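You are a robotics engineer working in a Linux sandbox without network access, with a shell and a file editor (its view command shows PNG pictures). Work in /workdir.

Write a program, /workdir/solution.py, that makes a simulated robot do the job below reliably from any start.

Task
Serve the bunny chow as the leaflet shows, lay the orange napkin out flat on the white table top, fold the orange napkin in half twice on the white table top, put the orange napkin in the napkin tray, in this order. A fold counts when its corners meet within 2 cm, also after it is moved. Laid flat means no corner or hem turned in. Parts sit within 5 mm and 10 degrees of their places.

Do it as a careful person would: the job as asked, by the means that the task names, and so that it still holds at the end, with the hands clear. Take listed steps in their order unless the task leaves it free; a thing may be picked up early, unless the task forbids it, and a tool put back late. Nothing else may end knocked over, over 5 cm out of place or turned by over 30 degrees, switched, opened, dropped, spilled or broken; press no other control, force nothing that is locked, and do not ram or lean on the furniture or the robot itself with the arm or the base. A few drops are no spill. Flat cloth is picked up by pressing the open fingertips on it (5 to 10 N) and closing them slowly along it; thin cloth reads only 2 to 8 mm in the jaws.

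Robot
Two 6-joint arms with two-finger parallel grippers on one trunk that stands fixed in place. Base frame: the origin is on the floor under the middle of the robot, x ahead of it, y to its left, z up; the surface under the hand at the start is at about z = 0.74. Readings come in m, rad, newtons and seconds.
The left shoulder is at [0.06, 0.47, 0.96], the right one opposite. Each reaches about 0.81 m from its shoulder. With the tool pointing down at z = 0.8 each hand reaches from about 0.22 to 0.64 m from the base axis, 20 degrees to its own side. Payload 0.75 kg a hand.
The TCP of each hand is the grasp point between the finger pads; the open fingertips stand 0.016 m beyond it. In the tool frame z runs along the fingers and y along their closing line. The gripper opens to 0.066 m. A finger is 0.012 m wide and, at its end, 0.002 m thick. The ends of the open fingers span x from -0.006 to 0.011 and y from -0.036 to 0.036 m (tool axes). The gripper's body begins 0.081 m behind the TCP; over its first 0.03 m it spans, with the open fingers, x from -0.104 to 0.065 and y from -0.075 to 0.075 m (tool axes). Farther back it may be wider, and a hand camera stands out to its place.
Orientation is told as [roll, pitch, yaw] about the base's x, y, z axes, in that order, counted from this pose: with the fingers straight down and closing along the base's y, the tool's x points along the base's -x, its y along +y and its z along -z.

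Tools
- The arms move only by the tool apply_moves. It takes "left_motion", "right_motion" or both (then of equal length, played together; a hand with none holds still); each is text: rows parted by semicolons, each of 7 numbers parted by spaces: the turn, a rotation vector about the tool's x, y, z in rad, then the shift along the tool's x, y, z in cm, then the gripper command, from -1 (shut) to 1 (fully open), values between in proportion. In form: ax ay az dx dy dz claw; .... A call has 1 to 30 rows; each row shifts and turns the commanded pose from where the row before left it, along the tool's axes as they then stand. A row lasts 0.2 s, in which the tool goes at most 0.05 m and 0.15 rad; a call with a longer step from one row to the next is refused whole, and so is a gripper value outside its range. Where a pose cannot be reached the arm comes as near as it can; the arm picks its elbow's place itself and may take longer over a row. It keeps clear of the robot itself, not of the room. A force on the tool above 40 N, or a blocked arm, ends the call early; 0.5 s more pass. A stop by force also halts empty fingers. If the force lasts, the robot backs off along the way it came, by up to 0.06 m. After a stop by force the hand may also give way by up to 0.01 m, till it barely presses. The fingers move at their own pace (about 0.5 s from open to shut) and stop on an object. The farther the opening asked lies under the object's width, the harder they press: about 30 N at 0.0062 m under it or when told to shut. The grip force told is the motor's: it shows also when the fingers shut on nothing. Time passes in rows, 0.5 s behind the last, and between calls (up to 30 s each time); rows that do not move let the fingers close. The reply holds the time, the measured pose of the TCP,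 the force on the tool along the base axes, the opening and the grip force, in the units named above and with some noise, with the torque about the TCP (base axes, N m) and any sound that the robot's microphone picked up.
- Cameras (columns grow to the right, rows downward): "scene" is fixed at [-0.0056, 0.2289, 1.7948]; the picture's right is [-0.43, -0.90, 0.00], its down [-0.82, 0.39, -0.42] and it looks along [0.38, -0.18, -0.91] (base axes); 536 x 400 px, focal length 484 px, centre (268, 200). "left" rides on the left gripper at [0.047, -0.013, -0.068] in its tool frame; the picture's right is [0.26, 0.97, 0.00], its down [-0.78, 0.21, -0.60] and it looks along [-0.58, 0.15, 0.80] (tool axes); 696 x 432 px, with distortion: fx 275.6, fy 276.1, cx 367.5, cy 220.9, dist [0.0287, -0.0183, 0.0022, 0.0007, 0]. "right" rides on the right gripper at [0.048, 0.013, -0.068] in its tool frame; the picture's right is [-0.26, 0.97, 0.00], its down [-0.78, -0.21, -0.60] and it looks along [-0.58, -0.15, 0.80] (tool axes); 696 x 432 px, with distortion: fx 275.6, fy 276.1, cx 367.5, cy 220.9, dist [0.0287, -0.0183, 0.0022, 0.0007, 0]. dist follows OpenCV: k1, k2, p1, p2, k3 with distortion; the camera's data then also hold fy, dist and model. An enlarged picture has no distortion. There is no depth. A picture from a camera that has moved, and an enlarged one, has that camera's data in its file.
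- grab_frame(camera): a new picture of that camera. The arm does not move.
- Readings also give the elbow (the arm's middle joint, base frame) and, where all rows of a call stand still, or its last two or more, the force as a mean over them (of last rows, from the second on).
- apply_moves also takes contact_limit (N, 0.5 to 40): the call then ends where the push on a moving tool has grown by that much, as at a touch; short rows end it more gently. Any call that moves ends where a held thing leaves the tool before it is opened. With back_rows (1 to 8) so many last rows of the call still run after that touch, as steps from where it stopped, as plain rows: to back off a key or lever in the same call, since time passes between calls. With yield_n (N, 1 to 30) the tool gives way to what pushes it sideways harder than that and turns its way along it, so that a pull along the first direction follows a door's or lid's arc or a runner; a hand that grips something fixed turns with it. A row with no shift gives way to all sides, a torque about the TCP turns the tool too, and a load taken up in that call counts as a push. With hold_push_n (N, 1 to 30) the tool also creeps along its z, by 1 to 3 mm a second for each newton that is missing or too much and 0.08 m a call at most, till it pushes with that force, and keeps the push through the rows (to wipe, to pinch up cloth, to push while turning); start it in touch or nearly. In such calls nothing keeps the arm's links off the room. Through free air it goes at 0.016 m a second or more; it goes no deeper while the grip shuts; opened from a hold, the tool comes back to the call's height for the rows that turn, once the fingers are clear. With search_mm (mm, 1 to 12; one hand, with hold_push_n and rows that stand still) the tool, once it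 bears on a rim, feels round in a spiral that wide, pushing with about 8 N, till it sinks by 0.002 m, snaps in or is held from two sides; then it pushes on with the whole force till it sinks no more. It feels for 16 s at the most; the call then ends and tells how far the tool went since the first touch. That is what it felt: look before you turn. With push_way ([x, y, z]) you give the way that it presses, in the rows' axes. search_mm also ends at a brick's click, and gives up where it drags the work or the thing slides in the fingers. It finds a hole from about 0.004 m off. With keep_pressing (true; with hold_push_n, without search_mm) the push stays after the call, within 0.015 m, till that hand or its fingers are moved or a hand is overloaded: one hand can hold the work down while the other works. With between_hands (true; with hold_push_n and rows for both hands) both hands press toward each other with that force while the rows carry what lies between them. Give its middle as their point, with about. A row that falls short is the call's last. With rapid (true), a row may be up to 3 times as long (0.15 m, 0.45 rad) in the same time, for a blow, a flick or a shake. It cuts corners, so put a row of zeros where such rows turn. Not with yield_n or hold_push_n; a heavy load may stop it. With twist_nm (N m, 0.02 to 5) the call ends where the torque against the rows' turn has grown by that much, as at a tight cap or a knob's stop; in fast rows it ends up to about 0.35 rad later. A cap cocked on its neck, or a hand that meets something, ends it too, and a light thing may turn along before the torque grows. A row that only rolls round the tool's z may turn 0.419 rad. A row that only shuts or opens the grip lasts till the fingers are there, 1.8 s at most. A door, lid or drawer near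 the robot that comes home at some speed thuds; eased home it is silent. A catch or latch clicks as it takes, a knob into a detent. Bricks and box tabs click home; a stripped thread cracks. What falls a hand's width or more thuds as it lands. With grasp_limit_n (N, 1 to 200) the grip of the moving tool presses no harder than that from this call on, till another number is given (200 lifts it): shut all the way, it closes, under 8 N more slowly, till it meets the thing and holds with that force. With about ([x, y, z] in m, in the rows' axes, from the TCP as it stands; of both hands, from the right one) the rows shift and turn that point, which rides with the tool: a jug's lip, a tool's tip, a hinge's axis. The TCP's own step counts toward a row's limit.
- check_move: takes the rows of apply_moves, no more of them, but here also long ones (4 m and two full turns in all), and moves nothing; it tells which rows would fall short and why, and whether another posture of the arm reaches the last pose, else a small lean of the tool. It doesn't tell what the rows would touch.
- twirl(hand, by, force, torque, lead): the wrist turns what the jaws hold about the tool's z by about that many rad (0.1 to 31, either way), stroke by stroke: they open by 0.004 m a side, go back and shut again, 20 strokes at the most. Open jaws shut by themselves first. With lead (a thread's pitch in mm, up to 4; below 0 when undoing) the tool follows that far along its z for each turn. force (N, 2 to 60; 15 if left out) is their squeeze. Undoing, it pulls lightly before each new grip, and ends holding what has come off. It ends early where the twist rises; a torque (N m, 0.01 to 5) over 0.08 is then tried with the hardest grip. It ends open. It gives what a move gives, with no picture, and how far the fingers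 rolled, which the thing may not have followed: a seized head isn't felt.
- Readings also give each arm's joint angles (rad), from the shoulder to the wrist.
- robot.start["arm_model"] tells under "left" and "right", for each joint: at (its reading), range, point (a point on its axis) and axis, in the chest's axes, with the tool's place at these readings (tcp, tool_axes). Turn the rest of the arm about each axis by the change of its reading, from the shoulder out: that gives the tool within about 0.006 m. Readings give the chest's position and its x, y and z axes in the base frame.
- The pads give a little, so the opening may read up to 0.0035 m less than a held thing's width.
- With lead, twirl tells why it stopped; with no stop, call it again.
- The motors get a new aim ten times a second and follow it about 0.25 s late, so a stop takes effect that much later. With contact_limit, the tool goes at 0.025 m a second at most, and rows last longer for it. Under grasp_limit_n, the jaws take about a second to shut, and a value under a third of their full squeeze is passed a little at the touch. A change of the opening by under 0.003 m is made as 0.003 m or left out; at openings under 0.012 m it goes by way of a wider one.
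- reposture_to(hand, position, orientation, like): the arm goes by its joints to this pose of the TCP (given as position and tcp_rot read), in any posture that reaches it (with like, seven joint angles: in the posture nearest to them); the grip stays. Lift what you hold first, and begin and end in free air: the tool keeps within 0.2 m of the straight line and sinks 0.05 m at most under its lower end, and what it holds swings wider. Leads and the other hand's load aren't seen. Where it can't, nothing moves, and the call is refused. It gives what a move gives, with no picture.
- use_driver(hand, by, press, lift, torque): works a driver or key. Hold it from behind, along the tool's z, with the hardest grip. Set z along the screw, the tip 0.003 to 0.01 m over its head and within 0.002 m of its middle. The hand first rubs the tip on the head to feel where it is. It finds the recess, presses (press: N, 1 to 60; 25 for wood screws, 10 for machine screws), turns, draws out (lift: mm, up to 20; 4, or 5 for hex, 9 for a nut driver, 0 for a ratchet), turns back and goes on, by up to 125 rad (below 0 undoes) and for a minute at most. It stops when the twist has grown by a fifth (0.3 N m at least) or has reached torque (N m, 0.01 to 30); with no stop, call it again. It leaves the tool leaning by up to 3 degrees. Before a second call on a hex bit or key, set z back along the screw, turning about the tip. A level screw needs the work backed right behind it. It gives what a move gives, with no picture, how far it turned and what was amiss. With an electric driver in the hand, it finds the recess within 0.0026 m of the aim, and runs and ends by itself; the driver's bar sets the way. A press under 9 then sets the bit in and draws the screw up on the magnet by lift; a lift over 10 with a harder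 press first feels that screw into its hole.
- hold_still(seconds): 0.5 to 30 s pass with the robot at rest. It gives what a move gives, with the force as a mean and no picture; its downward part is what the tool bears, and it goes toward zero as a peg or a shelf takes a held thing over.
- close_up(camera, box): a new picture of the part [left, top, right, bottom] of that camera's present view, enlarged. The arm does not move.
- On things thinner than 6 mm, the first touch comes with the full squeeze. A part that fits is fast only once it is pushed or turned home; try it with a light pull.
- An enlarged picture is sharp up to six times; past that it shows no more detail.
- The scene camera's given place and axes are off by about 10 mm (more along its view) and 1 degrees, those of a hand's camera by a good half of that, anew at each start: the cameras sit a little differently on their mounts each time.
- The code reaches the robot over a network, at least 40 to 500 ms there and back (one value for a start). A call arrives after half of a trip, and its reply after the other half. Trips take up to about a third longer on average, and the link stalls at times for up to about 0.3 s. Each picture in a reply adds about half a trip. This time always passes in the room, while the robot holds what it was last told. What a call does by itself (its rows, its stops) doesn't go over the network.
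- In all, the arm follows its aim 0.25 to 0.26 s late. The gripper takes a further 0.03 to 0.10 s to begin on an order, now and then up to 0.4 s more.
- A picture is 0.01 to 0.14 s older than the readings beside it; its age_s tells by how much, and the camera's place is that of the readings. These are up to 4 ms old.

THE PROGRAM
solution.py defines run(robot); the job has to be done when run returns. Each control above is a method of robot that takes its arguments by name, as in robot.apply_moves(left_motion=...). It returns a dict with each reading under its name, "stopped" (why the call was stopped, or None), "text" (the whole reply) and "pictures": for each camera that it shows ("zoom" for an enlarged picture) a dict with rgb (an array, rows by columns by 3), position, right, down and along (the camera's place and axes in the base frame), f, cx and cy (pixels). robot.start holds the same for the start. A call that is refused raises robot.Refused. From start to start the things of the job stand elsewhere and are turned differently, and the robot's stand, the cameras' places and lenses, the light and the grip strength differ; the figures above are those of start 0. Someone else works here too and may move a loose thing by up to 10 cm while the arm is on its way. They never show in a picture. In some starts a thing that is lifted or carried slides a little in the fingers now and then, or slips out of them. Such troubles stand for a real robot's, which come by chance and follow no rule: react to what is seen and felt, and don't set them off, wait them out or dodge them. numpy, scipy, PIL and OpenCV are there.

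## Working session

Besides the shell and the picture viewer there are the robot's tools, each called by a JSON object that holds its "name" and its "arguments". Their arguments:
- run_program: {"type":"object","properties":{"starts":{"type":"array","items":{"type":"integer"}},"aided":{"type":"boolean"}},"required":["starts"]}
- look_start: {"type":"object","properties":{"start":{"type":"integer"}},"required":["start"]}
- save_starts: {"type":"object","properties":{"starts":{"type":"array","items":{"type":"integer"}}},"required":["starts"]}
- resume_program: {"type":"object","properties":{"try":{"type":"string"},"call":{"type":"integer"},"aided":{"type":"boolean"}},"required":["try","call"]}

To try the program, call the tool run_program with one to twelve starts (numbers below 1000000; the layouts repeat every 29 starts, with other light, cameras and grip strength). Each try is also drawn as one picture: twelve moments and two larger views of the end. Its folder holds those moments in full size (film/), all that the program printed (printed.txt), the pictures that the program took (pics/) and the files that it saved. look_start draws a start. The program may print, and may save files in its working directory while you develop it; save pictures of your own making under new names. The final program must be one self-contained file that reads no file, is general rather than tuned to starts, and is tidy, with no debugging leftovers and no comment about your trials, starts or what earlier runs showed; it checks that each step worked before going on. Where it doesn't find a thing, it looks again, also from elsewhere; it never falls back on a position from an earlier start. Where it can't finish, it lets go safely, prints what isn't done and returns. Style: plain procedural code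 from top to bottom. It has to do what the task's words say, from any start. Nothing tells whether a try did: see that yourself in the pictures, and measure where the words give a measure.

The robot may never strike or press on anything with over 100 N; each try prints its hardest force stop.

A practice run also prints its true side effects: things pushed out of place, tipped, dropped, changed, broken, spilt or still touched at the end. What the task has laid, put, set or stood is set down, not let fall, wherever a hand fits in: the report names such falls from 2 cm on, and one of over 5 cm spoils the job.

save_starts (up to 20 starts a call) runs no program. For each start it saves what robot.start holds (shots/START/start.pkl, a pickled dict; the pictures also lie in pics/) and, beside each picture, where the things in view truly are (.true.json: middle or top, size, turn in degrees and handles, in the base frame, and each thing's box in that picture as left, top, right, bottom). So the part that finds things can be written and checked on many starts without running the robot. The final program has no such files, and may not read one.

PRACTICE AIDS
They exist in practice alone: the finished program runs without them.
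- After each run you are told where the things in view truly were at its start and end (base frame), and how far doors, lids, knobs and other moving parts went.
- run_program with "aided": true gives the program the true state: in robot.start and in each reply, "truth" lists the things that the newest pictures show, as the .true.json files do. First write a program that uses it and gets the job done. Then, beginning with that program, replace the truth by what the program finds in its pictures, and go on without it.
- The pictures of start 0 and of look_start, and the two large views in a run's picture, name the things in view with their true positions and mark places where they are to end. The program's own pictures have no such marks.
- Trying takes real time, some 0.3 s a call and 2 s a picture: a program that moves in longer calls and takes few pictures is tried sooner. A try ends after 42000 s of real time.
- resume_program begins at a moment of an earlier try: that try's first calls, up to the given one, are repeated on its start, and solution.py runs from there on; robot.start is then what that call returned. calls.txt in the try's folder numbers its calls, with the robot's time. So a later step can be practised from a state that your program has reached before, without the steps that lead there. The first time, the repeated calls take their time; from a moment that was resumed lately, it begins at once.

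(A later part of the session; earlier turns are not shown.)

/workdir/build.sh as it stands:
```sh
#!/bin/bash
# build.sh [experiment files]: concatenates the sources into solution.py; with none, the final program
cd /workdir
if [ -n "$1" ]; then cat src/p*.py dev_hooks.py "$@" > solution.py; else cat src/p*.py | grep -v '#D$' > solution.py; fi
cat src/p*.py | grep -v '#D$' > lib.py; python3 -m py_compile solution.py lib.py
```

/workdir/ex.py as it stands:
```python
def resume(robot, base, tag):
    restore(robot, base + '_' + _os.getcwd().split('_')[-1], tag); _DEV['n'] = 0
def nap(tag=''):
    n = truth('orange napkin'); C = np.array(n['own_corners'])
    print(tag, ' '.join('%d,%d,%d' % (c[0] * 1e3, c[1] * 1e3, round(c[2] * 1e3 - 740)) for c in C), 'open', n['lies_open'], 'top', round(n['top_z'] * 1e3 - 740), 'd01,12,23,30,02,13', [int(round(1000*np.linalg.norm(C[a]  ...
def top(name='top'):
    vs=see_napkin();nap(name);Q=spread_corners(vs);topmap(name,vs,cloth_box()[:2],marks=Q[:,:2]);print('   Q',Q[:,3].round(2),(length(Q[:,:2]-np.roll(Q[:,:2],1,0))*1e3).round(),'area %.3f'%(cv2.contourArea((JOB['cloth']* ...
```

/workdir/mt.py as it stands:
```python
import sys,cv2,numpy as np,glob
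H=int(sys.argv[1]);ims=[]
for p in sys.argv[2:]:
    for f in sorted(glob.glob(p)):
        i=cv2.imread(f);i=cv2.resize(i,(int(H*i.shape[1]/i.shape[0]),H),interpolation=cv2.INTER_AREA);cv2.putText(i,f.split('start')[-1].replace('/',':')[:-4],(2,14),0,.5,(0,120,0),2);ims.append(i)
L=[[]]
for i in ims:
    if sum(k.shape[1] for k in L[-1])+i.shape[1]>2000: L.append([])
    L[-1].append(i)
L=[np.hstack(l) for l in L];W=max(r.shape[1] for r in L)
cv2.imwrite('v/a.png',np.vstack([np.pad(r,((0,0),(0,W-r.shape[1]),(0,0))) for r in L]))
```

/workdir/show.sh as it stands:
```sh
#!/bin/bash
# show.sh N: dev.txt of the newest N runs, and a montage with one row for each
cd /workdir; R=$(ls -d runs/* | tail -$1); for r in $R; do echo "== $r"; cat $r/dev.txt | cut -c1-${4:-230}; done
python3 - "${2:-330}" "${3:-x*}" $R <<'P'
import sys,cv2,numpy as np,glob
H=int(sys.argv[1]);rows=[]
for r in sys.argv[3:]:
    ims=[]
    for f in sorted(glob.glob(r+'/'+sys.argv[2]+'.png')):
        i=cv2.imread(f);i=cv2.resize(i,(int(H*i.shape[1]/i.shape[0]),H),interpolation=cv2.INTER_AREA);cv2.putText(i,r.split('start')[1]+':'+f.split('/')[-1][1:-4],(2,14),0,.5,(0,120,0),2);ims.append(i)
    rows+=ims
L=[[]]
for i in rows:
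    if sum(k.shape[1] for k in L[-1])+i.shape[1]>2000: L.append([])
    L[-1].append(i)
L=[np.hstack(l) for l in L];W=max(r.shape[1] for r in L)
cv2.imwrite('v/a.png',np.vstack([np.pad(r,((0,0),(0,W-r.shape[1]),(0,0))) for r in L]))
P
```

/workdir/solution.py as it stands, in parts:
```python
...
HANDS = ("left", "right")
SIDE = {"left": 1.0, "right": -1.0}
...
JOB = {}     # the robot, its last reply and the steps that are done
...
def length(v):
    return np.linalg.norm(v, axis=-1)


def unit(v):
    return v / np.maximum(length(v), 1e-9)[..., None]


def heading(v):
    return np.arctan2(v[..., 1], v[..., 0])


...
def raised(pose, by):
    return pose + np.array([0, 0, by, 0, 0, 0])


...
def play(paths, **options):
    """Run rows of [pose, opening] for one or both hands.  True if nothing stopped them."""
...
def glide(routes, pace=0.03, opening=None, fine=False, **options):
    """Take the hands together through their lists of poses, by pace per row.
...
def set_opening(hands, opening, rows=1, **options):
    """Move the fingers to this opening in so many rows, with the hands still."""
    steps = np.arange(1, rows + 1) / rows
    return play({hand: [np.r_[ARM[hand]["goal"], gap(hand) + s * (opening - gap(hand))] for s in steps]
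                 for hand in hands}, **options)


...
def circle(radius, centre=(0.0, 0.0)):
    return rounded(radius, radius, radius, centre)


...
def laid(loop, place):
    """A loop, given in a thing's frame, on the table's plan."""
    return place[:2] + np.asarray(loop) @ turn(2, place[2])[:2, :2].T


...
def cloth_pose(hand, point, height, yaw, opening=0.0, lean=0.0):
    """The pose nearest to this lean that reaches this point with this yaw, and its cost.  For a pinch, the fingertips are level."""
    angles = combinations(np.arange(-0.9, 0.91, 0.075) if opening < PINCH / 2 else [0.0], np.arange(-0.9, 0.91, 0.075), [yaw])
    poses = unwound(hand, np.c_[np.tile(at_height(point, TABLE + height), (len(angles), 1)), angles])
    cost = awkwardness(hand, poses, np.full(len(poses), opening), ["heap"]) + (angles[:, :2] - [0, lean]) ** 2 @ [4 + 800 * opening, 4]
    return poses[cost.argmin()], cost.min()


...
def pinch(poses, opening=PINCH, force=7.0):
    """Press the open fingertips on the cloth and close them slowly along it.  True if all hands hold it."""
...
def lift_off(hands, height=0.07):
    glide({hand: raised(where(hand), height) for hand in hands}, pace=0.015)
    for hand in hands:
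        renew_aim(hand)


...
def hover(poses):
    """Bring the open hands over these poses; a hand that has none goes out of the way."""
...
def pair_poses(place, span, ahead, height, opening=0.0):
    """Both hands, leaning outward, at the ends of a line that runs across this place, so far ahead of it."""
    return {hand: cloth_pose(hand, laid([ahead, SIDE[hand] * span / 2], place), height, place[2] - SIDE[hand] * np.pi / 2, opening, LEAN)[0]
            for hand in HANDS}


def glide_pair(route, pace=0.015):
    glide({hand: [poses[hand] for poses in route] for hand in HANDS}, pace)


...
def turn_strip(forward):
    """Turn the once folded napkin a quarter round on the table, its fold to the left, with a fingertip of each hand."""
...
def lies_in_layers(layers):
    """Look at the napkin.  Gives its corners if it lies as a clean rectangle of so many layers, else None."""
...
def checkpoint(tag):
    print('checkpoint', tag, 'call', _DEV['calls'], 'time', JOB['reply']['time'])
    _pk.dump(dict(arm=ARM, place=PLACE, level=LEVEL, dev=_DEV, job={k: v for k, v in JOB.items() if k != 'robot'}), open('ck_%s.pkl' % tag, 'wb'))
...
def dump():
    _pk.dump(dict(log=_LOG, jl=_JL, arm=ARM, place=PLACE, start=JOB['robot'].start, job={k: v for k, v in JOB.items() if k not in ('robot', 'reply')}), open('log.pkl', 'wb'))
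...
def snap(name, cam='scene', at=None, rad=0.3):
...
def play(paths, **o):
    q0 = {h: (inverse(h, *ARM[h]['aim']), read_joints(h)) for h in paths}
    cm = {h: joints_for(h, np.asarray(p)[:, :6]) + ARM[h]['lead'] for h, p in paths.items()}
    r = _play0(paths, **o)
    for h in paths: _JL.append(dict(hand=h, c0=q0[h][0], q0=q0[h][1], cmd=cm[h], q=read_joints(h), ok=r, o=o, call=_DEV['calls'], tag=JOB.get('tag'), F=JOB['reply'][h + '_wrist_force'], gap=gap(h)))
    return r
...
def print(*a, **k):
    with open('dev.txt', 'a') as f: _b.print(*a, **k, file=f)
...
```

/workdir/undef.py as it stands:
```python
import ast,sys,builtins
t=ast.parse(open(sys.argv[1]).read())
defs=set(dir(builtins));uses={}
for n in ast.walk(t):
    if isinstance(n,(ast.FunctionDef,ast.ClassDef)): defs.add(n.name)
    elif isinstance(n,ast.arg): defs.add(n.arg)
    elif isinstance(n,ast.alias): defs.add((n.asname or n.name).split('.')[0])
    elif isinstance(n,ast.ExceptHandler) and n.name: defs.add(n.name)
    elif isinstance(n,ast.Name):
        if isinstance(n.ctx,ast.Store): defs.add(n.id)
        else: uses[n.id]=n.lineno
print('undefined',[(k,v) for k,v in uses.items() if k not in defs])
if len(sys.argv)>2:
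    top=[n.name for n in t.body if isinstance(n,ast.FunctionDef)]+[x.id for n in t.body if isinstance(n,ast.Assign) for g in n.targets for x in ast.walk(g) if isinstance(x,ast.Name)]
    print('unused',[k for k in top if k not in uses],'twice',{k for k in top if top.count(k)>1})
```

View /workdir/v/a.png

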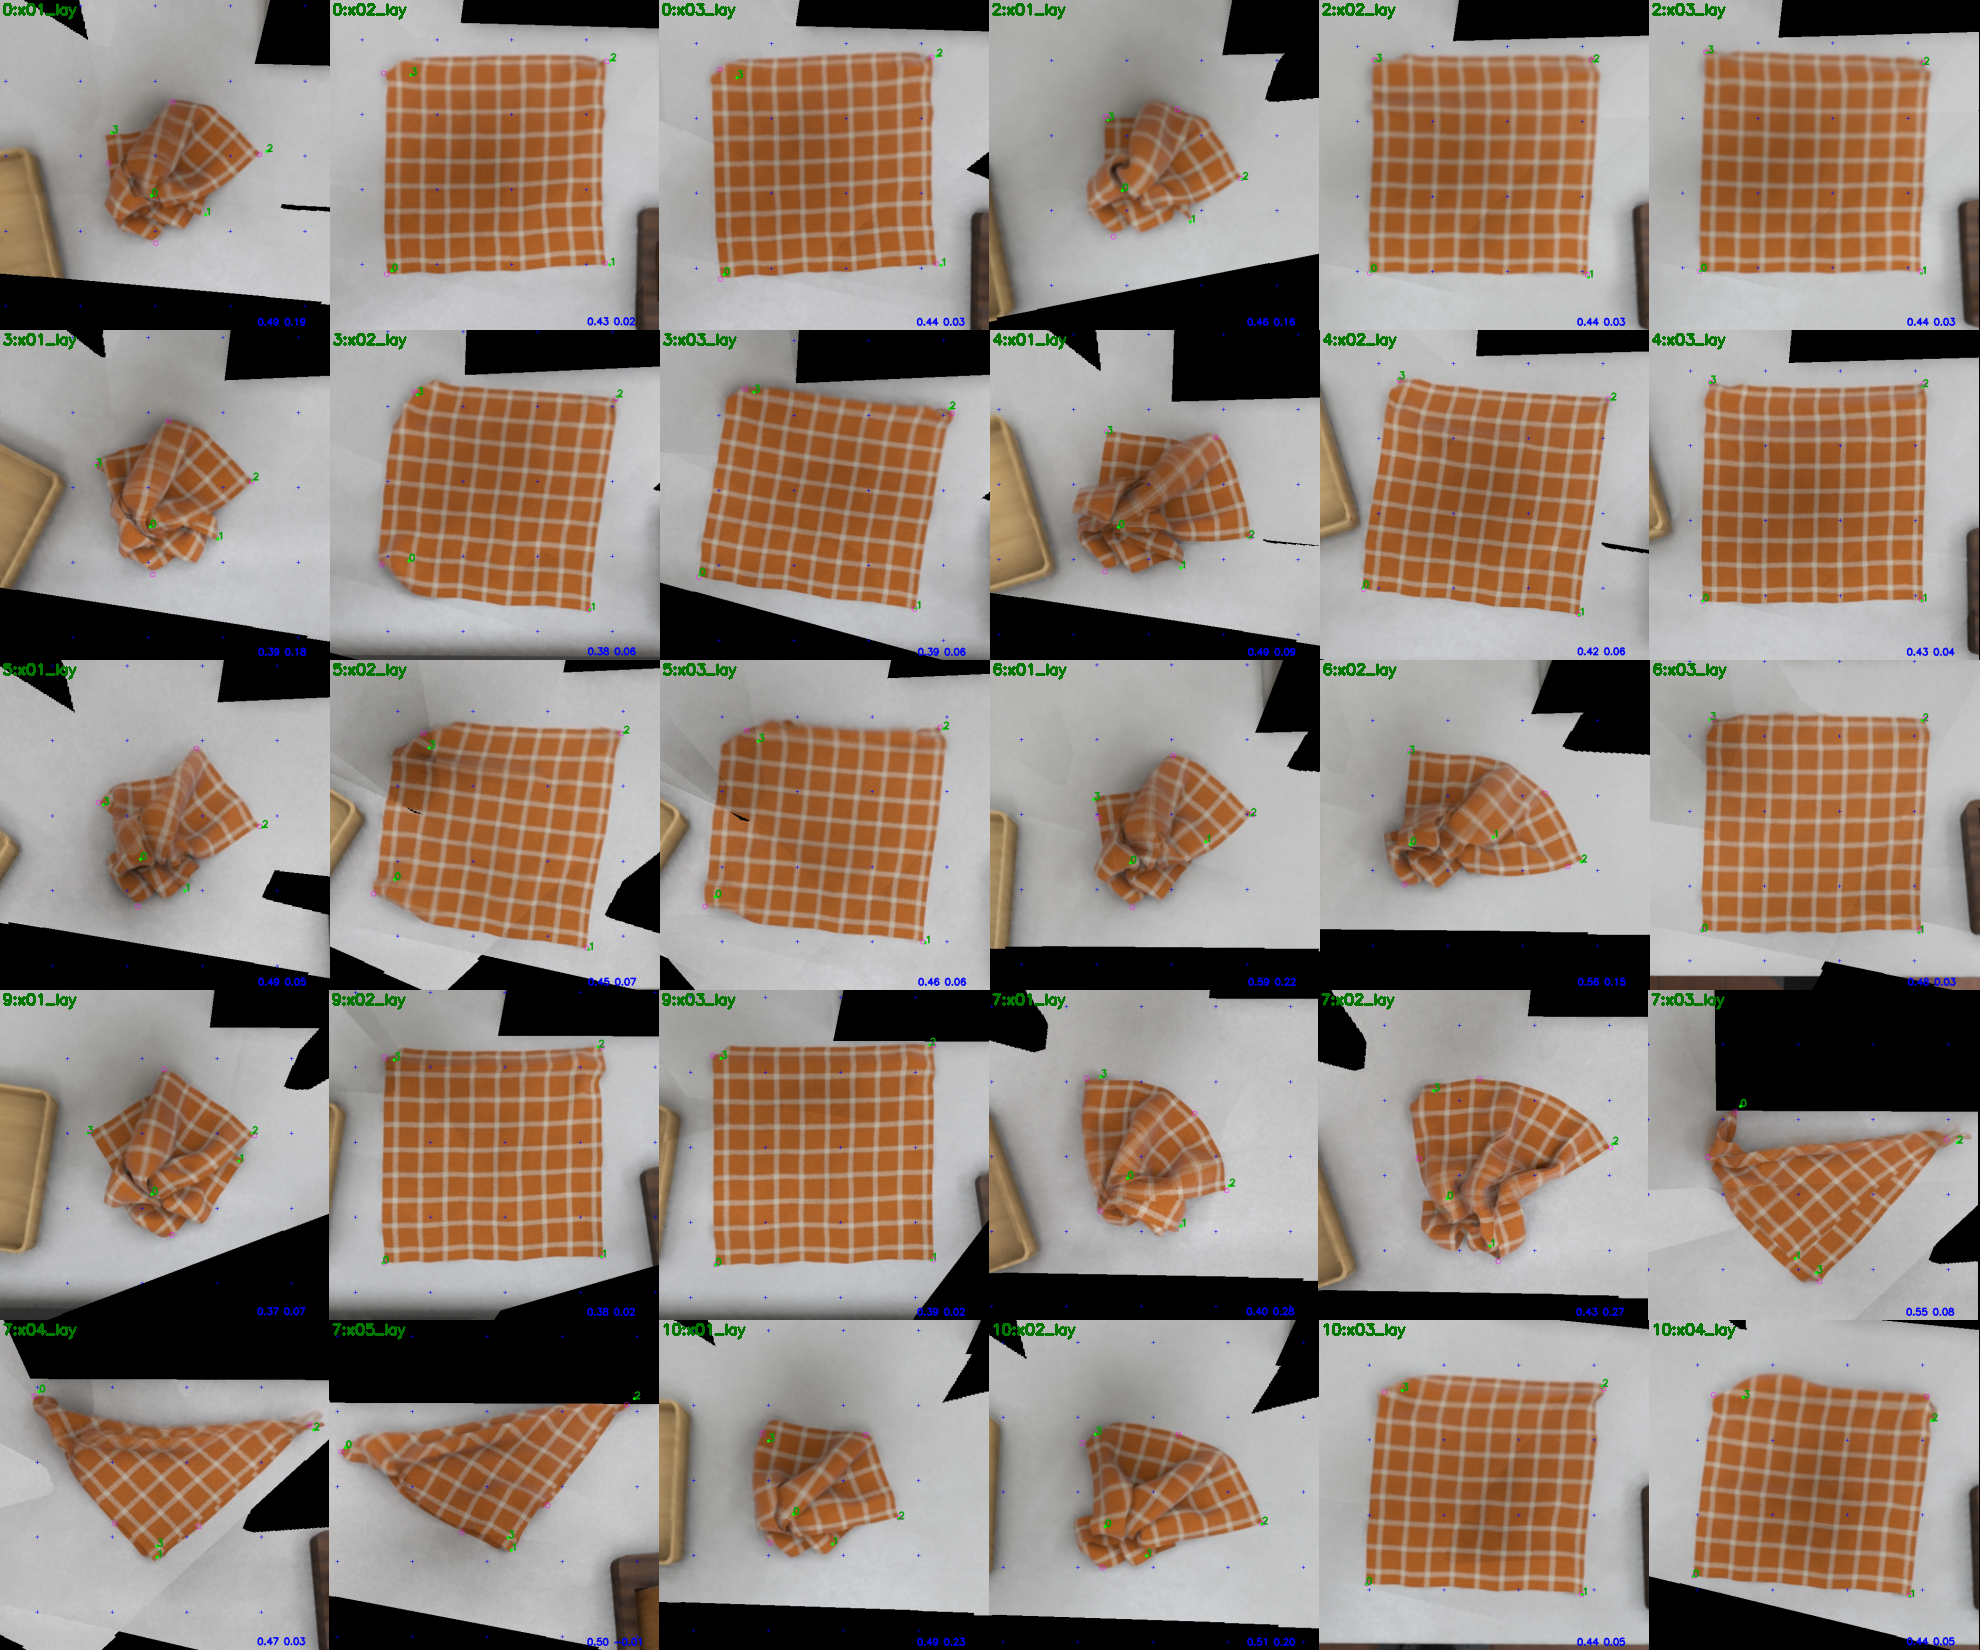

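```bash
cd /workdir && for s in 2 4 9; do echo "== $s"; sed -n '/checkpoint flat/,$p' runs/071_start$s/dev.txt | grep -v "TRUE\|slide\|push " | sed -E 's/d01,12,23,30,02,13.*//; s/array//g; s/np.float64//g' | cut -c1-170 | head -48; done
```

```text
== 2
checkpoint flat call 341 time 632.5
   fold costs [(0.1), (113.5)]
   corner left [ 0.     0.002 -0.08   0.069]
   corner right [-0.002  0.     0.     0.034]
   touch [(([ 0.9, -1. ,  3.6]), 6.0), (([0.9, 2.4, 2.3]), 6.0)]   [354] stop: row 5 (left hand): the held thing left the tool; the comman []
 gap [0.0017, 0.0017]
   pinched 300,164,9 300,-113,4 549,-121,3 556,169,2 open 0.88 top 16 
   lifted 362,166,75 358,-115,71 549,-121,3 556,169,2 open 0.69 top 79 
   behind left 0.0 0.14
   behind right 0.0 0.18
   apex 432,161,148 415,-116,140 545,-119,3 560,169,1 open 0.47 top 152 
   late 513,160,63 499,-117,61 545,-119,3 560,169,1 open 0.45 top 67 
   land left [[-0.014  0.     0.08  -0.095]]
   land right [[-0.014  0.002  0.16   0.429]]
   down 526,160,31 512,-116,29 545,-119,3 563,169,2 open 0.45 top 36 
   dropped 521,153,21 502,-112,9 547,-118,3 563,170,2 open 0.46 top 26 
L2 share 0.434 [0.71 0.9  0.76 0.66] [-19. -13.  -2.  -1.] 538,165,9 526,-117,11 539,-122,3 564,169,3 open 0.46 top 20 
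Not done: first fold, second fold, napkin in the tray, board back in its place
END ['loaf', 'plug', 'chutney', 'carrot', 'raita', 'spoon', 'napkin laid flat'] 719.3
== 4
checkpoint flat call 307 time 490.1
   fold costs [(0.2), (125.7)]
   corner left [0.    0.002 0.    0.08 ]
   corner right [-0.002  0.    -0.08   0.111]
   touch [(([ 2.4, -1.9,  4.1]), 8.0), (([2.5, 1.8, 2.7]), 8.7)]   [321] stop: row 5 (right hand): the held thing left the tool; the comma []
 gap [0.0018, 0.0013]
   pinched 300,170,9 295,-105,1 575,-103,2 562,185,1 open 0.91 top 15 
   lifted 360,171,76 359,-111,67 575,-103,1 565,183,1 open 0.73 top 77 
L1 share 0.922 [0.83 0.69 0.91 0.69] [-14. -12. -12.  -4.] 286,184,10 280,-94,1 574,-104,3 570,183,1 open 0.95 top 10 
   fold costs [(0.2), (113.0)]
   no corner left 0.89633536 [[0.289  0.1919 5.44   0.3422]]
   corner right [-0.002  0.    -0.08   0.059]
   touch [(([ 2. , -1.4,  4.3]), 7.9), (([ 1.4, -0.3,  2.7]), 6.8)] gap [0.0053, 0.0014]
   pinched 288,187,12 288,-92,7 543,-116,1 559,175,1 open 0.89 top 18 
   lifted 346,186,78 343,-97,65 543,-116,1 560,174,1 open 0.72 top 79 
   behind left 0.0 0.08
   behind right 0.0 0.0
   apex 411,182,149 417,-99,141 542,-114,1 564,173,1 open 0.49 top 151 
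   late 494,176,64 500,-101,55 542,-114,1 564,173,1 open 0.49 top 64 
   land left [[ 0.004 -0.008  0.08  -0.016]]
   land right [[-0.022 -0.006 -0.16  -0.001]]
   down 526,168,32 507,-108,27 542,-114,1 564,173,1 open 0.5 top 32 
   dropped 561,166,17 532,-113,18 542,-116,2 566,171,1 open 0.5 top 21 
L2 share 0.490 [0.62 0.9  0.88 0.77] [-0. -0.  1.  1.] 565,171,3 535,-116,15 541,-118,1 567,171,3 open 0.5 top 15 
checkpoint f1 call 389 time 628.4
L2 share 0.480 [0.83 0.72 0.88 0.68] [-4. -1. -9.  1.] 574,-59,3 289,-74,15 289,-80,1 575,-60,3 open 0.5 top 15 
checkpoint turned call 413 time 681.2
   fold costs [(0.8), (203.1)]
   corner left [ 0.002  0.002 -0.08   0.277]
   corner right [-0.002  0.    -0.08   0.089]
   touch [(([ 0.6, -0.8,  3.6]), 8.2), (([ 0. , -0.7,  1.7]), 7.9)]   [426] stop: row 4 (left hand): the held thing left the tool; the comman []
 gap [0.0031, 0.0023]
   pinched 556,-58,4 298,-73,29 297,-76,15 558,-59,3 open 0.46 top 29 
   lifted 561,-58,3 357,-70,93 355,-75,77 563,-59,3 open 0.37 top 93 
   behind left 0.0 0.0
   behind right 0.0 0.0
   apex 559,-59,4 420,-67,167 418,-71,150 561,-59,3 open 0.27 top 167 
   late 559,-59,4 501,-60,85 500,-64,68 560,-60,3 open 0.26 top 86 
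   land left [[ 0.008  0.002  0.    -0.161]]
   land right [[0.002 0.004 0.    0.168]]
   down 559,-59,3 523,-56,57 524,-60,39 560,-60,3 open 0.23 top 58 
   dropped 560,-59,2 581,-58,4 562,-60,13 561,-60,1 open 0.26 top 22 
L4 share 0.250 [0.5  0.83 0.56 0.34] [-11.   3.   5.  10.] 559,-59,2 581,-59,2 567,-64,9 560,-61,1 open 0.27 top 18 
checkpoint f2 call 460 time 754.4
L4 share 0.250 [0.79 0.73 0.61 0.6 ] [-9.  2.  8.  9.] 472,17,2 487,2,2 474,8,10 471,16,1 open 0.27 top 17 
   carry [ 0.445   0.1536  0.74   -0.06   -0.      0.7188] 1.232595164407831e-30 [0.4488 0.3455 0.2998] [-0.66  0.75 -0.06]
   touch [(([ 2.2, -0.4,  2.9]), 8.5)] gap [0.0024]
   pinched 447,25,2 460,8,3 433,25,8 447,23,1 open 0.24 top 30 
== 9
checkpoint flat call 334 time 477.6
   fold costs [(50.7), (191.5)]
   corner left [ 0.     0.002 -0.08   0.034]
   corner right [ 0.    -0.002  0.     0.03 ]
   [344] stop:  [('left ', "row 1: the arm would meet the robot's body; short by 0.009 m and 0.017 ra")]
   [345] stop:  [('left ', "row 1: the arm would meet the robot's body; short by 0.004 m and 0.017 ra")]
   [346] stop:  [('left ', "row 1: the arm would meet the robot's body; short by 0.005 m and 0.017 ra")]
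   [347] stop:  [('left ', "row 1: the arm would meet the robot's body; short by 0.004 m and 0.017 ra")]
   [348] stop:  [('left ', "row 1: the arm would meet the robot's body; short by 0.005 m and 0.017 ra")]
   [349] stop:  [('left ', "row 1: the arm would meet the robot's body; short by 0.004 m and 0.017 ra")]
   [350] stop:  [('left ', "row 1: the arm would meet the robot's body; short by 0.005 m and 0.017 ra")]
   [351] stop:  [('left ', "row 1: the arm would meet the robot's body; short by 0.005 m and 0.017 ra")]
   [352] stop:  [('left ', "row 1: the arm would meet the robot's body; short by 0.005 m and 0.017 ra")]
   touch [(([-1.5, -0. , 10.5]), 0.3), (([1.2, 0.4, 2.1]), 9.1)]   [353] stop: row 5 (right hand): the held thing left the tool; the comma []
 gap [0.0, 0.0072]
   pinched 240,167,1 262,-108,4 518,-135,3 519,144,0 open 0.93 top 16 
   lifted 240,167,1 262,-108,4 518,-135,3 519,144,0 open 0.93 top 16 
L1 share 0.920 [0.42 0.93 0.   0.64] [-25. -24. -16.  -6.] 240,163,1 257,-119,1 520,-134,1 518,144,0 open 0.96 top 13 
   fold costs [(100.8), (130.5)]
   corner left [0.    0.002 0.    0.064]
   no corner right 0.9468987 [[ 0.243  -0.1189  0.72    0.3845]]
   [384] stop:  [('left ', "row 2: the arm would meet the robot's body; short by 0.006 m and 0.0 rad)")]
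   [385] stop:  [('left ', "row 1: the arm would meet the robot's body; short by 0.009 m and 0.0 rad)")]
   [386] stop:  [('left ', "row 1: the arm would meet the robot's body; short by 0.006 m and 0.0 rad)")]
   [387] stop:  [('left ', "row 1: the arm would meet the robot's body; short by 0.003 m and 0.0 rad)")]
   [388] stop:  [('left ', "row 1: the arm would meet the robot's body; short by 0.003 m and 0.0 rad)")]
   [389] stop:  [('left ', "row 1: the arm would meet the robot's body; short by 0.004 m and 0.017 ra")]
   [390] stop:  [('left ', "row 1: the arm would meet the robot's body; short by 0.004 m and 0.017 ra")]
   [391] stop:  [('left ', "row 1: the arm would meet the robot's body; short by 0.003 m and 0.0 rad)")]
   [392] stop:  [('left ', "row 1: the arm would meet the robot's body; short by 0.004 m and 0.017 ra")]
   [393] stop:  [('left ', "row 1: the arm would meet the robot's body; short by 0.004 m and 0.017 ra")]
   [394] stop:  [('left ', "row 1: the arm would meet the robot's body; short by 0.004 m and 0.017 ra")]
   touch [(([ 1.1, -3.7, 27.7]), -0.6), (([-0.4, -1.1,  2.3]), 7.7)] gap [0.0, 0.0024]
   pinched 235,162,1 255,-93,11 516,-139,2 514,140,0 open 0.96 top 20 
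   lifted 235,162,1 255,-93,11 516,-139,2 514,140,0 open 0.96 top 20 
L1 share 0.926 [0.44 0.84 0.41 0.61] [-18. -18. -12.  -6.] 229,148,1 243,-126,10 522,-137,1 508,140,0 open 0.97 top 17 
   fold costs [(105.0), (132.6)]
   corner left [0.    0.    0.    0.107]
   no corner right 0.97461987 [[ 0.24   -0.1209  0.16    0.3297]]
   [422] stop:  [('left ', "row 3: the arm would meet the robot's body; short by 0.012 m and 0.0 rad)")]
   [425] stop:  [('left ', "row 1: the arm would meet the robot's body; short by 0.011 m and 0.017 ra"), ('right', "row 1: the arm would meet the robot's body; short by 0
   [426] stop:  [('left ', "row 1: the arm would meet the robot's body; short by 0.003 m and 0.0 rad)"), ('right', "row 1: the arm would meet the robot's body; short by 0
   [427] stop:  [('left ', "row 1: the arm would meet the robot's body; short by 0.004 m and 0.017 ra"), ('right', "row 1: the arm would meet the robot's body; short by 0
   [428] stop:  [('left ', "row 1: the arm would meet the robot's body; short by 0.004 m and 0.017 ra"), ('right', "row 1: the arm would meet the robot's body; short by 0
   [429] stop:  [('left ', "row 1: the arm would meet the robot's body; short by 0.004 m and 0.017 ra"), ('right', "row 1: the arm would meet the robot's body; short by 0
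   [430] stop:  [('left ', "row 1: the arm would meet the robot's body; short by 0.004 m and 0.017 ra"), ('right', "row 1: the arm would meet the robot's body; short by 0
   [431] stop:  [('left ', "row 1: the arm would meet the robot's body; short by 0.004 m and 0.017 ra"), ('right', "row 1: the arm would meet the robot's body; short by 0
   [432] stop:  [('left ', "row 1: the arm would meet the robot's body; short by 0.004 m and 0.017 ra"), ('right', "row 1: the arm would meet the robot's body; short by 0
```

```bash
cd /workdir && cut -c1-170 runs/071_start1/dev.txt | tail -32; cp runs/071_start1/film.png v/b.png; python3 mt.py 330 'runs/071_start2/x0[4-9]*' 'runs/071_start4/x0[4-9]*' 'runs/071_start6/x1*' 'runs/071_start9/x0[5-9]*'
```

```text
   grip loaf right [ 0.    0.    0.04  0.   -0.   -1.57  0.06] 0.049 5.7 [-1.2  0.  -2.3]
   held loaf 147 0.91 [-1.4 -0.2 -2. ] [ 0.2 -2.4  0.2]
   aim [-1.5 -0.2 -1.9  2.9 41.1  3. ] (42, 0.79)
   EST-TRUE held [-6.5  2.4 -1.5] base [-4.2  1.6] yaw 173
   pressed [-0.4  0.3 -0.9] 2.6   end [-3.   0.4 -3.9] 0.4
   held loaf 140 0.9 [ 1.5 -0.1 -3. ] [ 0.   1.  -0.2]
   TRUE loaf [-0.3 -0.7] yaw 0 tilt 0 [0.749, 0.809]
   seen [ 1.4 -3.1] yaw 0.3 high -1.8 tilt 0.7 share 0.94 0.0
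   TRUE loaf [ 1.8 -1.5] yaw 0 tilt 0 [0.749, 0.809]
   grip chutney right [0.   0.   0.02 0.   0.5  4.19 0.04] 0.0416 19.0 [ 0.2  1.6 -0.1]
   grip spoon right [-0.04  0.    0.    0.   -0.    3.14  0.01] 0.0109 19.5 [ 1.5  0.  -1.4]
   grip spoon right [-0.04  0.    0.    0.   -0.    0.    0.01] 0.0109 16.8 [-0.1  1.5 -1.3]
   grip spoon right [-0.04  0.    0.    0.   -0.    0.    0.01] 0.0109 17.0 [-0.1  0.7  1.5]
   grip spoon right [-0.04  0.    0.    0.   -0.    0.    0.01] 0.0109 17.2 [ 1.1  1.  -1.5]
   grip spoon right [-0.04  0.    0.    0.   -0.    0.    0.01] 0.0109 19.7 [ 1.   0.9 -1.3]
   grip spoon right [-0.04  0.    0.    0.   -0.    0.    0.01] 0.0109 17.6 [0.4 1.7 1.5]
   grip spoon right [-0.04  0.    0.    0.   -0.    0.    0.01] 0.0109 19.7 [ 0.7 -0.2 -1.3]
   grip spoon right [-0.04  0.    0.    0.   -0.    0.    0.01] 0.0109 19.5 [ 1.5 -0.6 -0.8]
   grip spoon right [-0.04  0.    0.    0.   -0.    0.    0.01] 0.0109 19.7 [ 0.9 -0.6 -1.4]
   grip spoon right [-0.04  0.    0.    0.   -0.    0.    0.01] 0.0109 17.0 [ 2.1  1.9 -0.1]
   grip spoon right [-0.04  0.    0.    0.   -0.    0.    0.01] 0.0109 19.4 [ 3.8  0.9 -1.2]
Not done: plug, chutney, carrot, raita, spoon, napkin laid flat, first fold, second fold, napkin in the tray, board back in its place
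END ['loaf'] 461.5
   TRUE loaf [ 1.8 -1.5] yaw 0 tilt 0 [0.749, 0.809]
```

View /workdir/v/a.png

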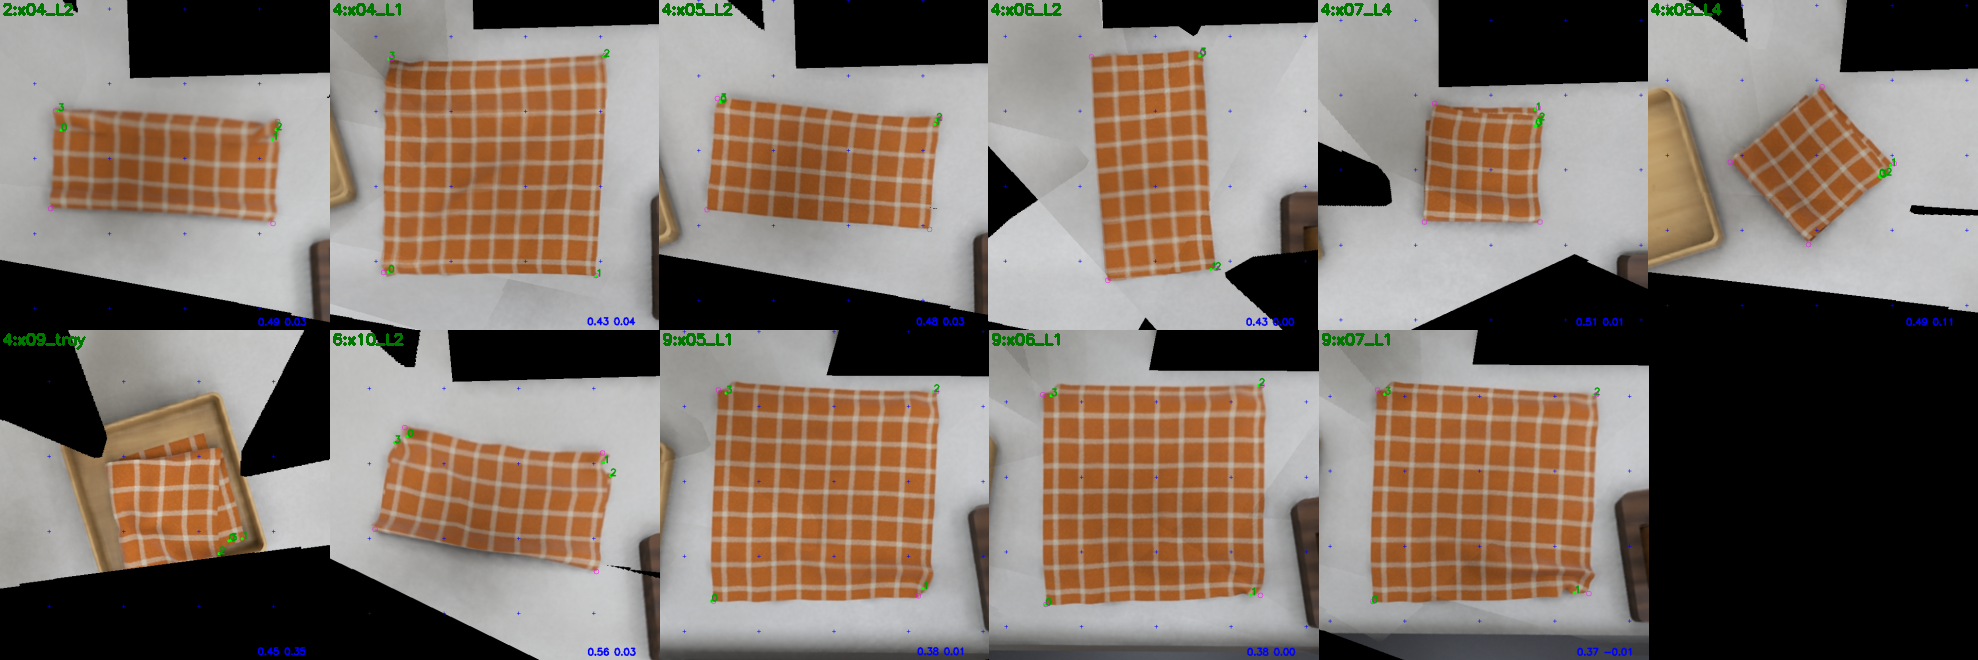

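```bash
cd /workdir && cat > e26.py <<'E'
def midfold(Q,opening,inset=0.02,force=8.0):
    fw=unit((Q[[0,3]]-Q[[1,2]])[:,:2].sum(0));near=Q[[1,2],:2].mean(0);width=length(Q[1,:2]-Q[2,:2])
    place=np.r_[near+0.148*fw,heading(fw)];span=width-2*inset
    print('   place',place,width,length(Q[[0,3],:2].mean(0)-near))
    P=pair_poses(place,span,0,0,opening)
    hover(P)
    ok=pinch(P,opening,force);nap('   pinched')
    glide_pair([pair_poses(place,span,0,0.08)]);nap('   80')
    glide_pair([pair_poses(place,span,0,0.15),pair_poses(place,span,-0.08,0.155)]);nap('   155');snap('hang','scene',np.r_[place[:2],.8],.25)
    glide_pair([pair_poses(place,span,a,h) for a,h in((-0.06,0.13),(-0.02,0.095))]);nap('   95')
    glide_pair([pair_poses(place,span,a,h) for a,h in((0.03,0.05),(0.065,0.022))]);nap('   22')
    rows=[{h:np.r_[p,o] for h,p in pair_poses(place,span,a,0.022).items()} for a,o in zip(np.linspace(.068,.09,4),(0,.044,.044,.044))]
    play({h:[r[h] for r in rows] for h in HANDS});set_opening(HANDS,.044);lift_off(HANDS);nap('   dropped')
    JOB['cloth']=place[:2]+circle(.1)
def run(robot):
    resume(robot,'068','flat')
    try:
        midfold(JOB['Q'],0.044);Q=lies_in_layers(2);checkpoint('f1')
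        turn_strip(np.array([-1.0,0]));vs,Q=top('turned');JOB['Q']=Q;checkpoint('turned')
        midfold(Q,0.05,0.022,9.0);lies_in_layers(4);checkpoint('f2')
    finally: dump()
E
./build.sh ex.py e26.py && python3 undef.py solution.py
```

```text
undefined []
```

{"name": "resume_program", "arguments": {"try": "068_start8", "call": 390, "aided": true}}

```text
start 8: the program ran to its end; ended at 805 s after 88 calls; force stops 0; side effects: none; picture: runs/072_start8/film.png
truly, at the start (base frame, m): serving board middle [0.293, -0.067, 0.748], turned -87.0 degrees; curry-filled loaf middle [0.48, -0.174, 0.77], turned 85.0 degrees; bread plug middle [0.311, -0.301, 0.752], turned -95.0 degrees; sambal spoon middle [0.503, -0.043, 0.746], turned 108.0 degrees; carrot sambal dish middle [0.516, -0.353, 0.756], turned -104.0 degrees; chutney dish middle [0.562, -0.154, 0.756], turned 70.0 degrees; raita dish middle [0.31, -0.38, 0.756], turned 47.0 degrees; orange napkin middle [0.455, 0.181, 0.76], its own corners [[0.439, 0.205, 0.74], [0.402, 0.144, 0.758], [0.46, 0.046, 0.741], [0.534, 0.232, 0.742]], 27% lying open; white table top top [0.506, 0.04, 0.74], turned -90.0 degrees; tray top [0.357, 0.433, 0.745], turned -79.0 degrees; leaflet middle [0.707, -0.158, 0.873], turned -91.0 degrees; napkin tray middle [0.357, 0.433, 0.754], turned -79.0 degrees
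truly, at the end (base frame, m): serving board middle [0.326, -0.286, 0.748], turned -83.0 degrees; curry-filled loaf middle [0.319, -0.223, 0.779], turned -83.0 degrees; bread plug middle [0.32, -0.224, 0.812], turned 97.0 degrees; sambal spoon middle [0.274, -0.334, 0.755], turned -83.0 degrees; carrot sambal dish middle [0.377, -0.291, 0.765], turned -159.0 degrees; chutney dish middle [0.385, -0.354, 0.765], turned -2.0 degrees; raita dish middle [0.327, -0.33, 0.765], turned 113.0 degrees; orange napkin middle [0.417, 0.034, 0.751], its own corners [[0.354, -0.075, 0.741], [0.43, -0.015, 0.741], [0.453, 0.054, 0.741], [0.356, 0.066, 0.741]], 32% lying open; white table top top [0.506, 0.04, 0.74], turned -90.0 degrees; tray top [0.357, 0.433, 0.745], turned -79.0 degrees; leaflet middle [0.707, -0.158, 0.873], turned -91.0 degrees
```

```bash
cd /workdir && ./show.sh 1 400
```

```text
== runs/072_start8
   place [ 0.4467  0.0126 -0.0484] 0.29002758489495467 0.28933890163612663
   touch [(array([ 1.8, -1.5,  4.3]), 9.0), (array([3.7, 3.5, 4.9]), 7.9)] gap [0.0022, 0.004]
   pinched 327,173,1 313,-121,1 571,-132,1 560,161,1 open 0.86 top 24 d01,12,23,30,02,13 [294, 258, 293, 233, 391, 375]
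   80 341,170,1 326,-119,1 537,-125,1 526,166,3 open 0.66 top 76 d01,12,23,30,02,13 [289, 211, 291, 185, 354, 348]
   155 372,171,16 343,-117,7 347,-119,11 380,167,22 open 0.09 top 158 d01,12,23,30,02,13 [290, 6, 288, 11, 291, 287]
   95 369,171,1 354,-117,3 364,-119,3 392,170,1 open 0.25 top 103 d01,12,23,30,02,13 [288, 10, 290, 23, 290, 290]
   22 380,170,1 368,-122,1 377,-124,1 399,170,1 open 0.46 top 29 d01,12,23,30,02,13 [292, 9, 295, 19, 294, 294]
   dropped 382,171,1 369,-120,1 378,-121,1 402,172,1 open 0.5 top 24 d01,12,23,30,02,13 [291, 9, 294, 20, 292, 294]
L2 share 0.489 [0.46 0.8  0.99 0.56] [-1.  3. -6.  2.] 382,171,1 369,-120,1 378,-121,1 402,172,1 open 0.5 top 24 d01,12,23,30,02,13 [291, 9, 294, 20, 292, 294]
checkpoint f1 call 422 time 686.8
turned 274,-66,1 562,-84,2 564,-75,2 273,-48,1 open 0.5 top 16 d01,12,23,30,02,13 [289, 9, 292, 18, 290, 291]
   Q [0.82 0.68 0.91 0.84] [141. 305. 150. 290.] area 0.477
checkpoint turned call 450 time 743.5
   place [ 0.4258 -0.0047 -0.0706] 0.1501199520383618 0.29774149861918836
   touch [(array([ 0.2, -0.9,  4.6]), 9.3), (array([1.8, 3. , 4.8]), 8.6)] gap [0.004, 0.0022]
   pinched 294,-66,1 552,-75,1 559,-60,2 282,-36,1 open 0.45 top 20 d01,12,23,30,02,13 [258, 17, 278, 32, 265, 273]
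   80 306,-75,1 522,-80,1 539,-53,3 288,-35,1 open 0.44 top 70 d01,12,23,30,02,13 [216, 32, 252, 44, 234, 238]
   155 335,-69,7 347,-64,4 432,54,5 367,56,1 open 0.15 top 151 d01,12,23,30,02,13 [13, 145, 65, 129, 157, 122]
   95 349,-65,1 392,-21,1 433,54,4 367,56,1 open 0.22 top 100 d01,12,23,30,02,13 [62, 86, 66, 122, 146, 81]
   22 353,-75,1 429,-15,1 453,53,1 357,63,1 open 0.29 top 45 d01,12,23,30,02,13 [97, 72, 97, 138, 162, 106]
   dropped 354,-75,1 430,-15,1 453,54,1 356,66,1 open 0.32 top 44 d01,12,23,30,02,13 [97, 73, 98, 141, 163, 110]
L4 share 0.299 [0.33 0.   0.9  0.89] [-1. -1. 17. 25.] 354,-75,1 430,-15,1 453,54,1 356,66,1 open 0.32 top 44 d01,12,23,30,02,13 [97, 73, 98, 141, 163, 110]
checkpoint f2 call 478 time 804.7
```

View /workdir/v/a.png

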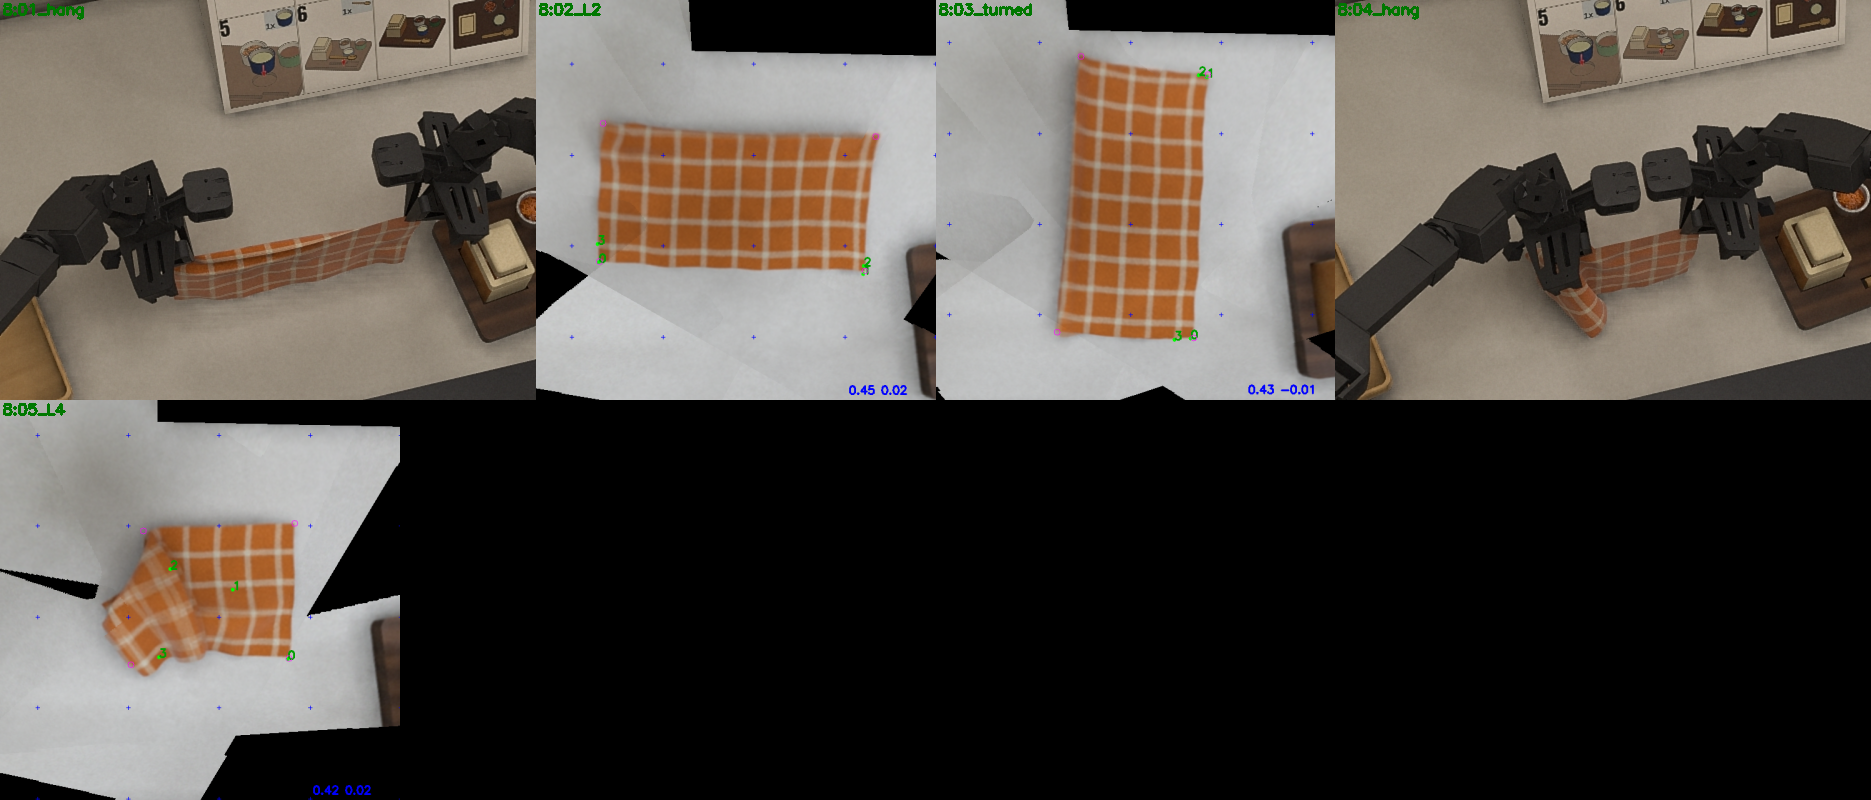

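```bash
cd /workdir && cat > e27.py <<'E'
def mid2(Q,opening,insets,seq,force=9.0,rise=0.025):
    fw=unit((Q[[0,3]]-Q[[1,2]])[:,:2].sum(0));mid=Q[:,:2].mean(0);width=(length(Q[1,:2]-Q[2,:2])+length(Q[0,:2]-Q[3,:2]))/2
    place=np.r_[mid,heading(fw)];span=width-sum(insets);place[:2]=laid([0,(insets[1]-insets[0])/2],place)
    print('   place',place,width,span)
    def PP(a,h,o=0.0): return {k:cloth_pose(k,laid([a,SIDE[k]*span/2],place),h,place[2]+SIDE[k]*np.pi/2,o,0.45)[0] for k in HANDS}
    P=PP(0,0,opening);print(P)
    hover(P)
    if seq:
        pinch({'left':P['left']},opening,force);nap('   pinched L')
        glide({'left':raised(P['left'],rise)},pace=.01);nap('   raised L');snap('tent','right')
        pinch({'right':P['right']},opening,force);nap('   pinched R')
    else:
        pinch(P,opening,force);nap('   pinched')
    glide_pair([PP(0,0.08)]);nap('   80');snap('80','right')
    glide_pair([PP(0,0.15),PP(-0.08,0.155)]);nap('   155');snap('hang','scene',np.r_[place[:2],.8],.25)
    glide_pair([PP(a,h) for a,h in((-0.06,0.13),(-0.02,0.095))]);nap('   95')
    glide_pair([PP(a,h) for a,h in((0.03,0.05),(0.065,0.022))]);nap('   22')
    rows=[{h:np.r_[p,o] for h,p in PP(a,0.022).items()} for a,o in zip(np.linspace(.068,.09,4),(0,.044,.044,.044))]
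    play({h:[r[h] for r in rows] for h in HANDS});set_opening(HANDS,.044);lift_off(HANDS);nap('   dropped')
    JOB['cloth']=place[:2]+circle(.1)
E
cat > e28.py <<'E'
def run(robot):
    resume(robot,'068','turned')
    try:
        mid2(JOB['Q'],0.046,(0.02,0.032),True);lies_in_layers(4);checkpoint('f2')
    finally: dump()
E
./build.sh ex.py e27.py e28.py && python3 undef.py solution.py
```

```text
undefined []
```

{"name": "resume_program", "arguments": {"try": "068_start8", "call": 457, "aided": true}}

```text
start 8: the program ran to its end; ended at 822 s after 43 calls; force stops 0; side effects: none; picture: runs/073_start8/film.png
truly, at the start (base frame, m): serving board middle [0.293, -0.067, 0.748], turned -87.0 degrees; curry-filled loaf middle [0.48, -0.174, 0.77], turned 85.0 degrees; bread plug middle [0.311, -0.301, 0.752], turned -95.0 degrees; sambal spoon middle [0.503, -0.043, 0.746], turned 108.0 degrees; carrot sambal dish middle [0.516, -0.353, 0.756], turned -104.0 degrees; chutney dish middle [0.562, -0.154, 0.756], turned 70.0 degrees; raita dish middle [0.31, -0.38, 0.756], turned 47.0 degrees; orange napkin middle [0.455, 0.181, 0.76], its own corners [[0.439, 0.205, 0.74], [0.402, 0.144, 0.758], [0.46, 0.046, 0.741], [0.534, 0.232, 0.742]], 27% lying open; white table top top [0.506, 0.04, 0.74], turned -90.0 degrees; tray top [0.357, 0.433, 0.745], turned -79.0 degrees; leaflet middle [0.707, -0.158, 0.873], turned -91.0 degrees; napkin tray middle [0.357, 0.433, 0.754], turned -79.0 degrees
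truly, at the end (base frame, m): serving board middle [0.326, -0.286, 0.748], turned -83.0 degrees; curry-filled loaf middle [0.319, -0.223, 0.779], turned -83.0 degrees; bread plug middle [0.32, -0.224, 0.812], turned 97.0 degrees; sambal spoon middle [0.274, -0.334, 0.755], turned -83.0 degrees; carrot sambal dish middle [0.377, -0.291, 0.765], turned -159.0 degrees; chutney dish middle [0.385, -0.354, 0.765], turned -2.0 degrees; raita dish middle [0.327, -0.33, 0.765], turned 113.0 degrees; orange napkin middle [0.436, 0.018, 0.747], its own corners [[0.377, -0.034, 0.741], [0.362, -0.057, 0.748], [0.36, -0.057, 0.741], [0.368, -0.039, 0.741]], 25% lying open; white table top top [0.506, 0.04, 0.74], turned -90.0 degrees; tray top [0.357, 0.433, 0.745], turned -79.0 degrees; leaflet middle [0.707, -0.158, 0.873], turned -91.0 degrees
```

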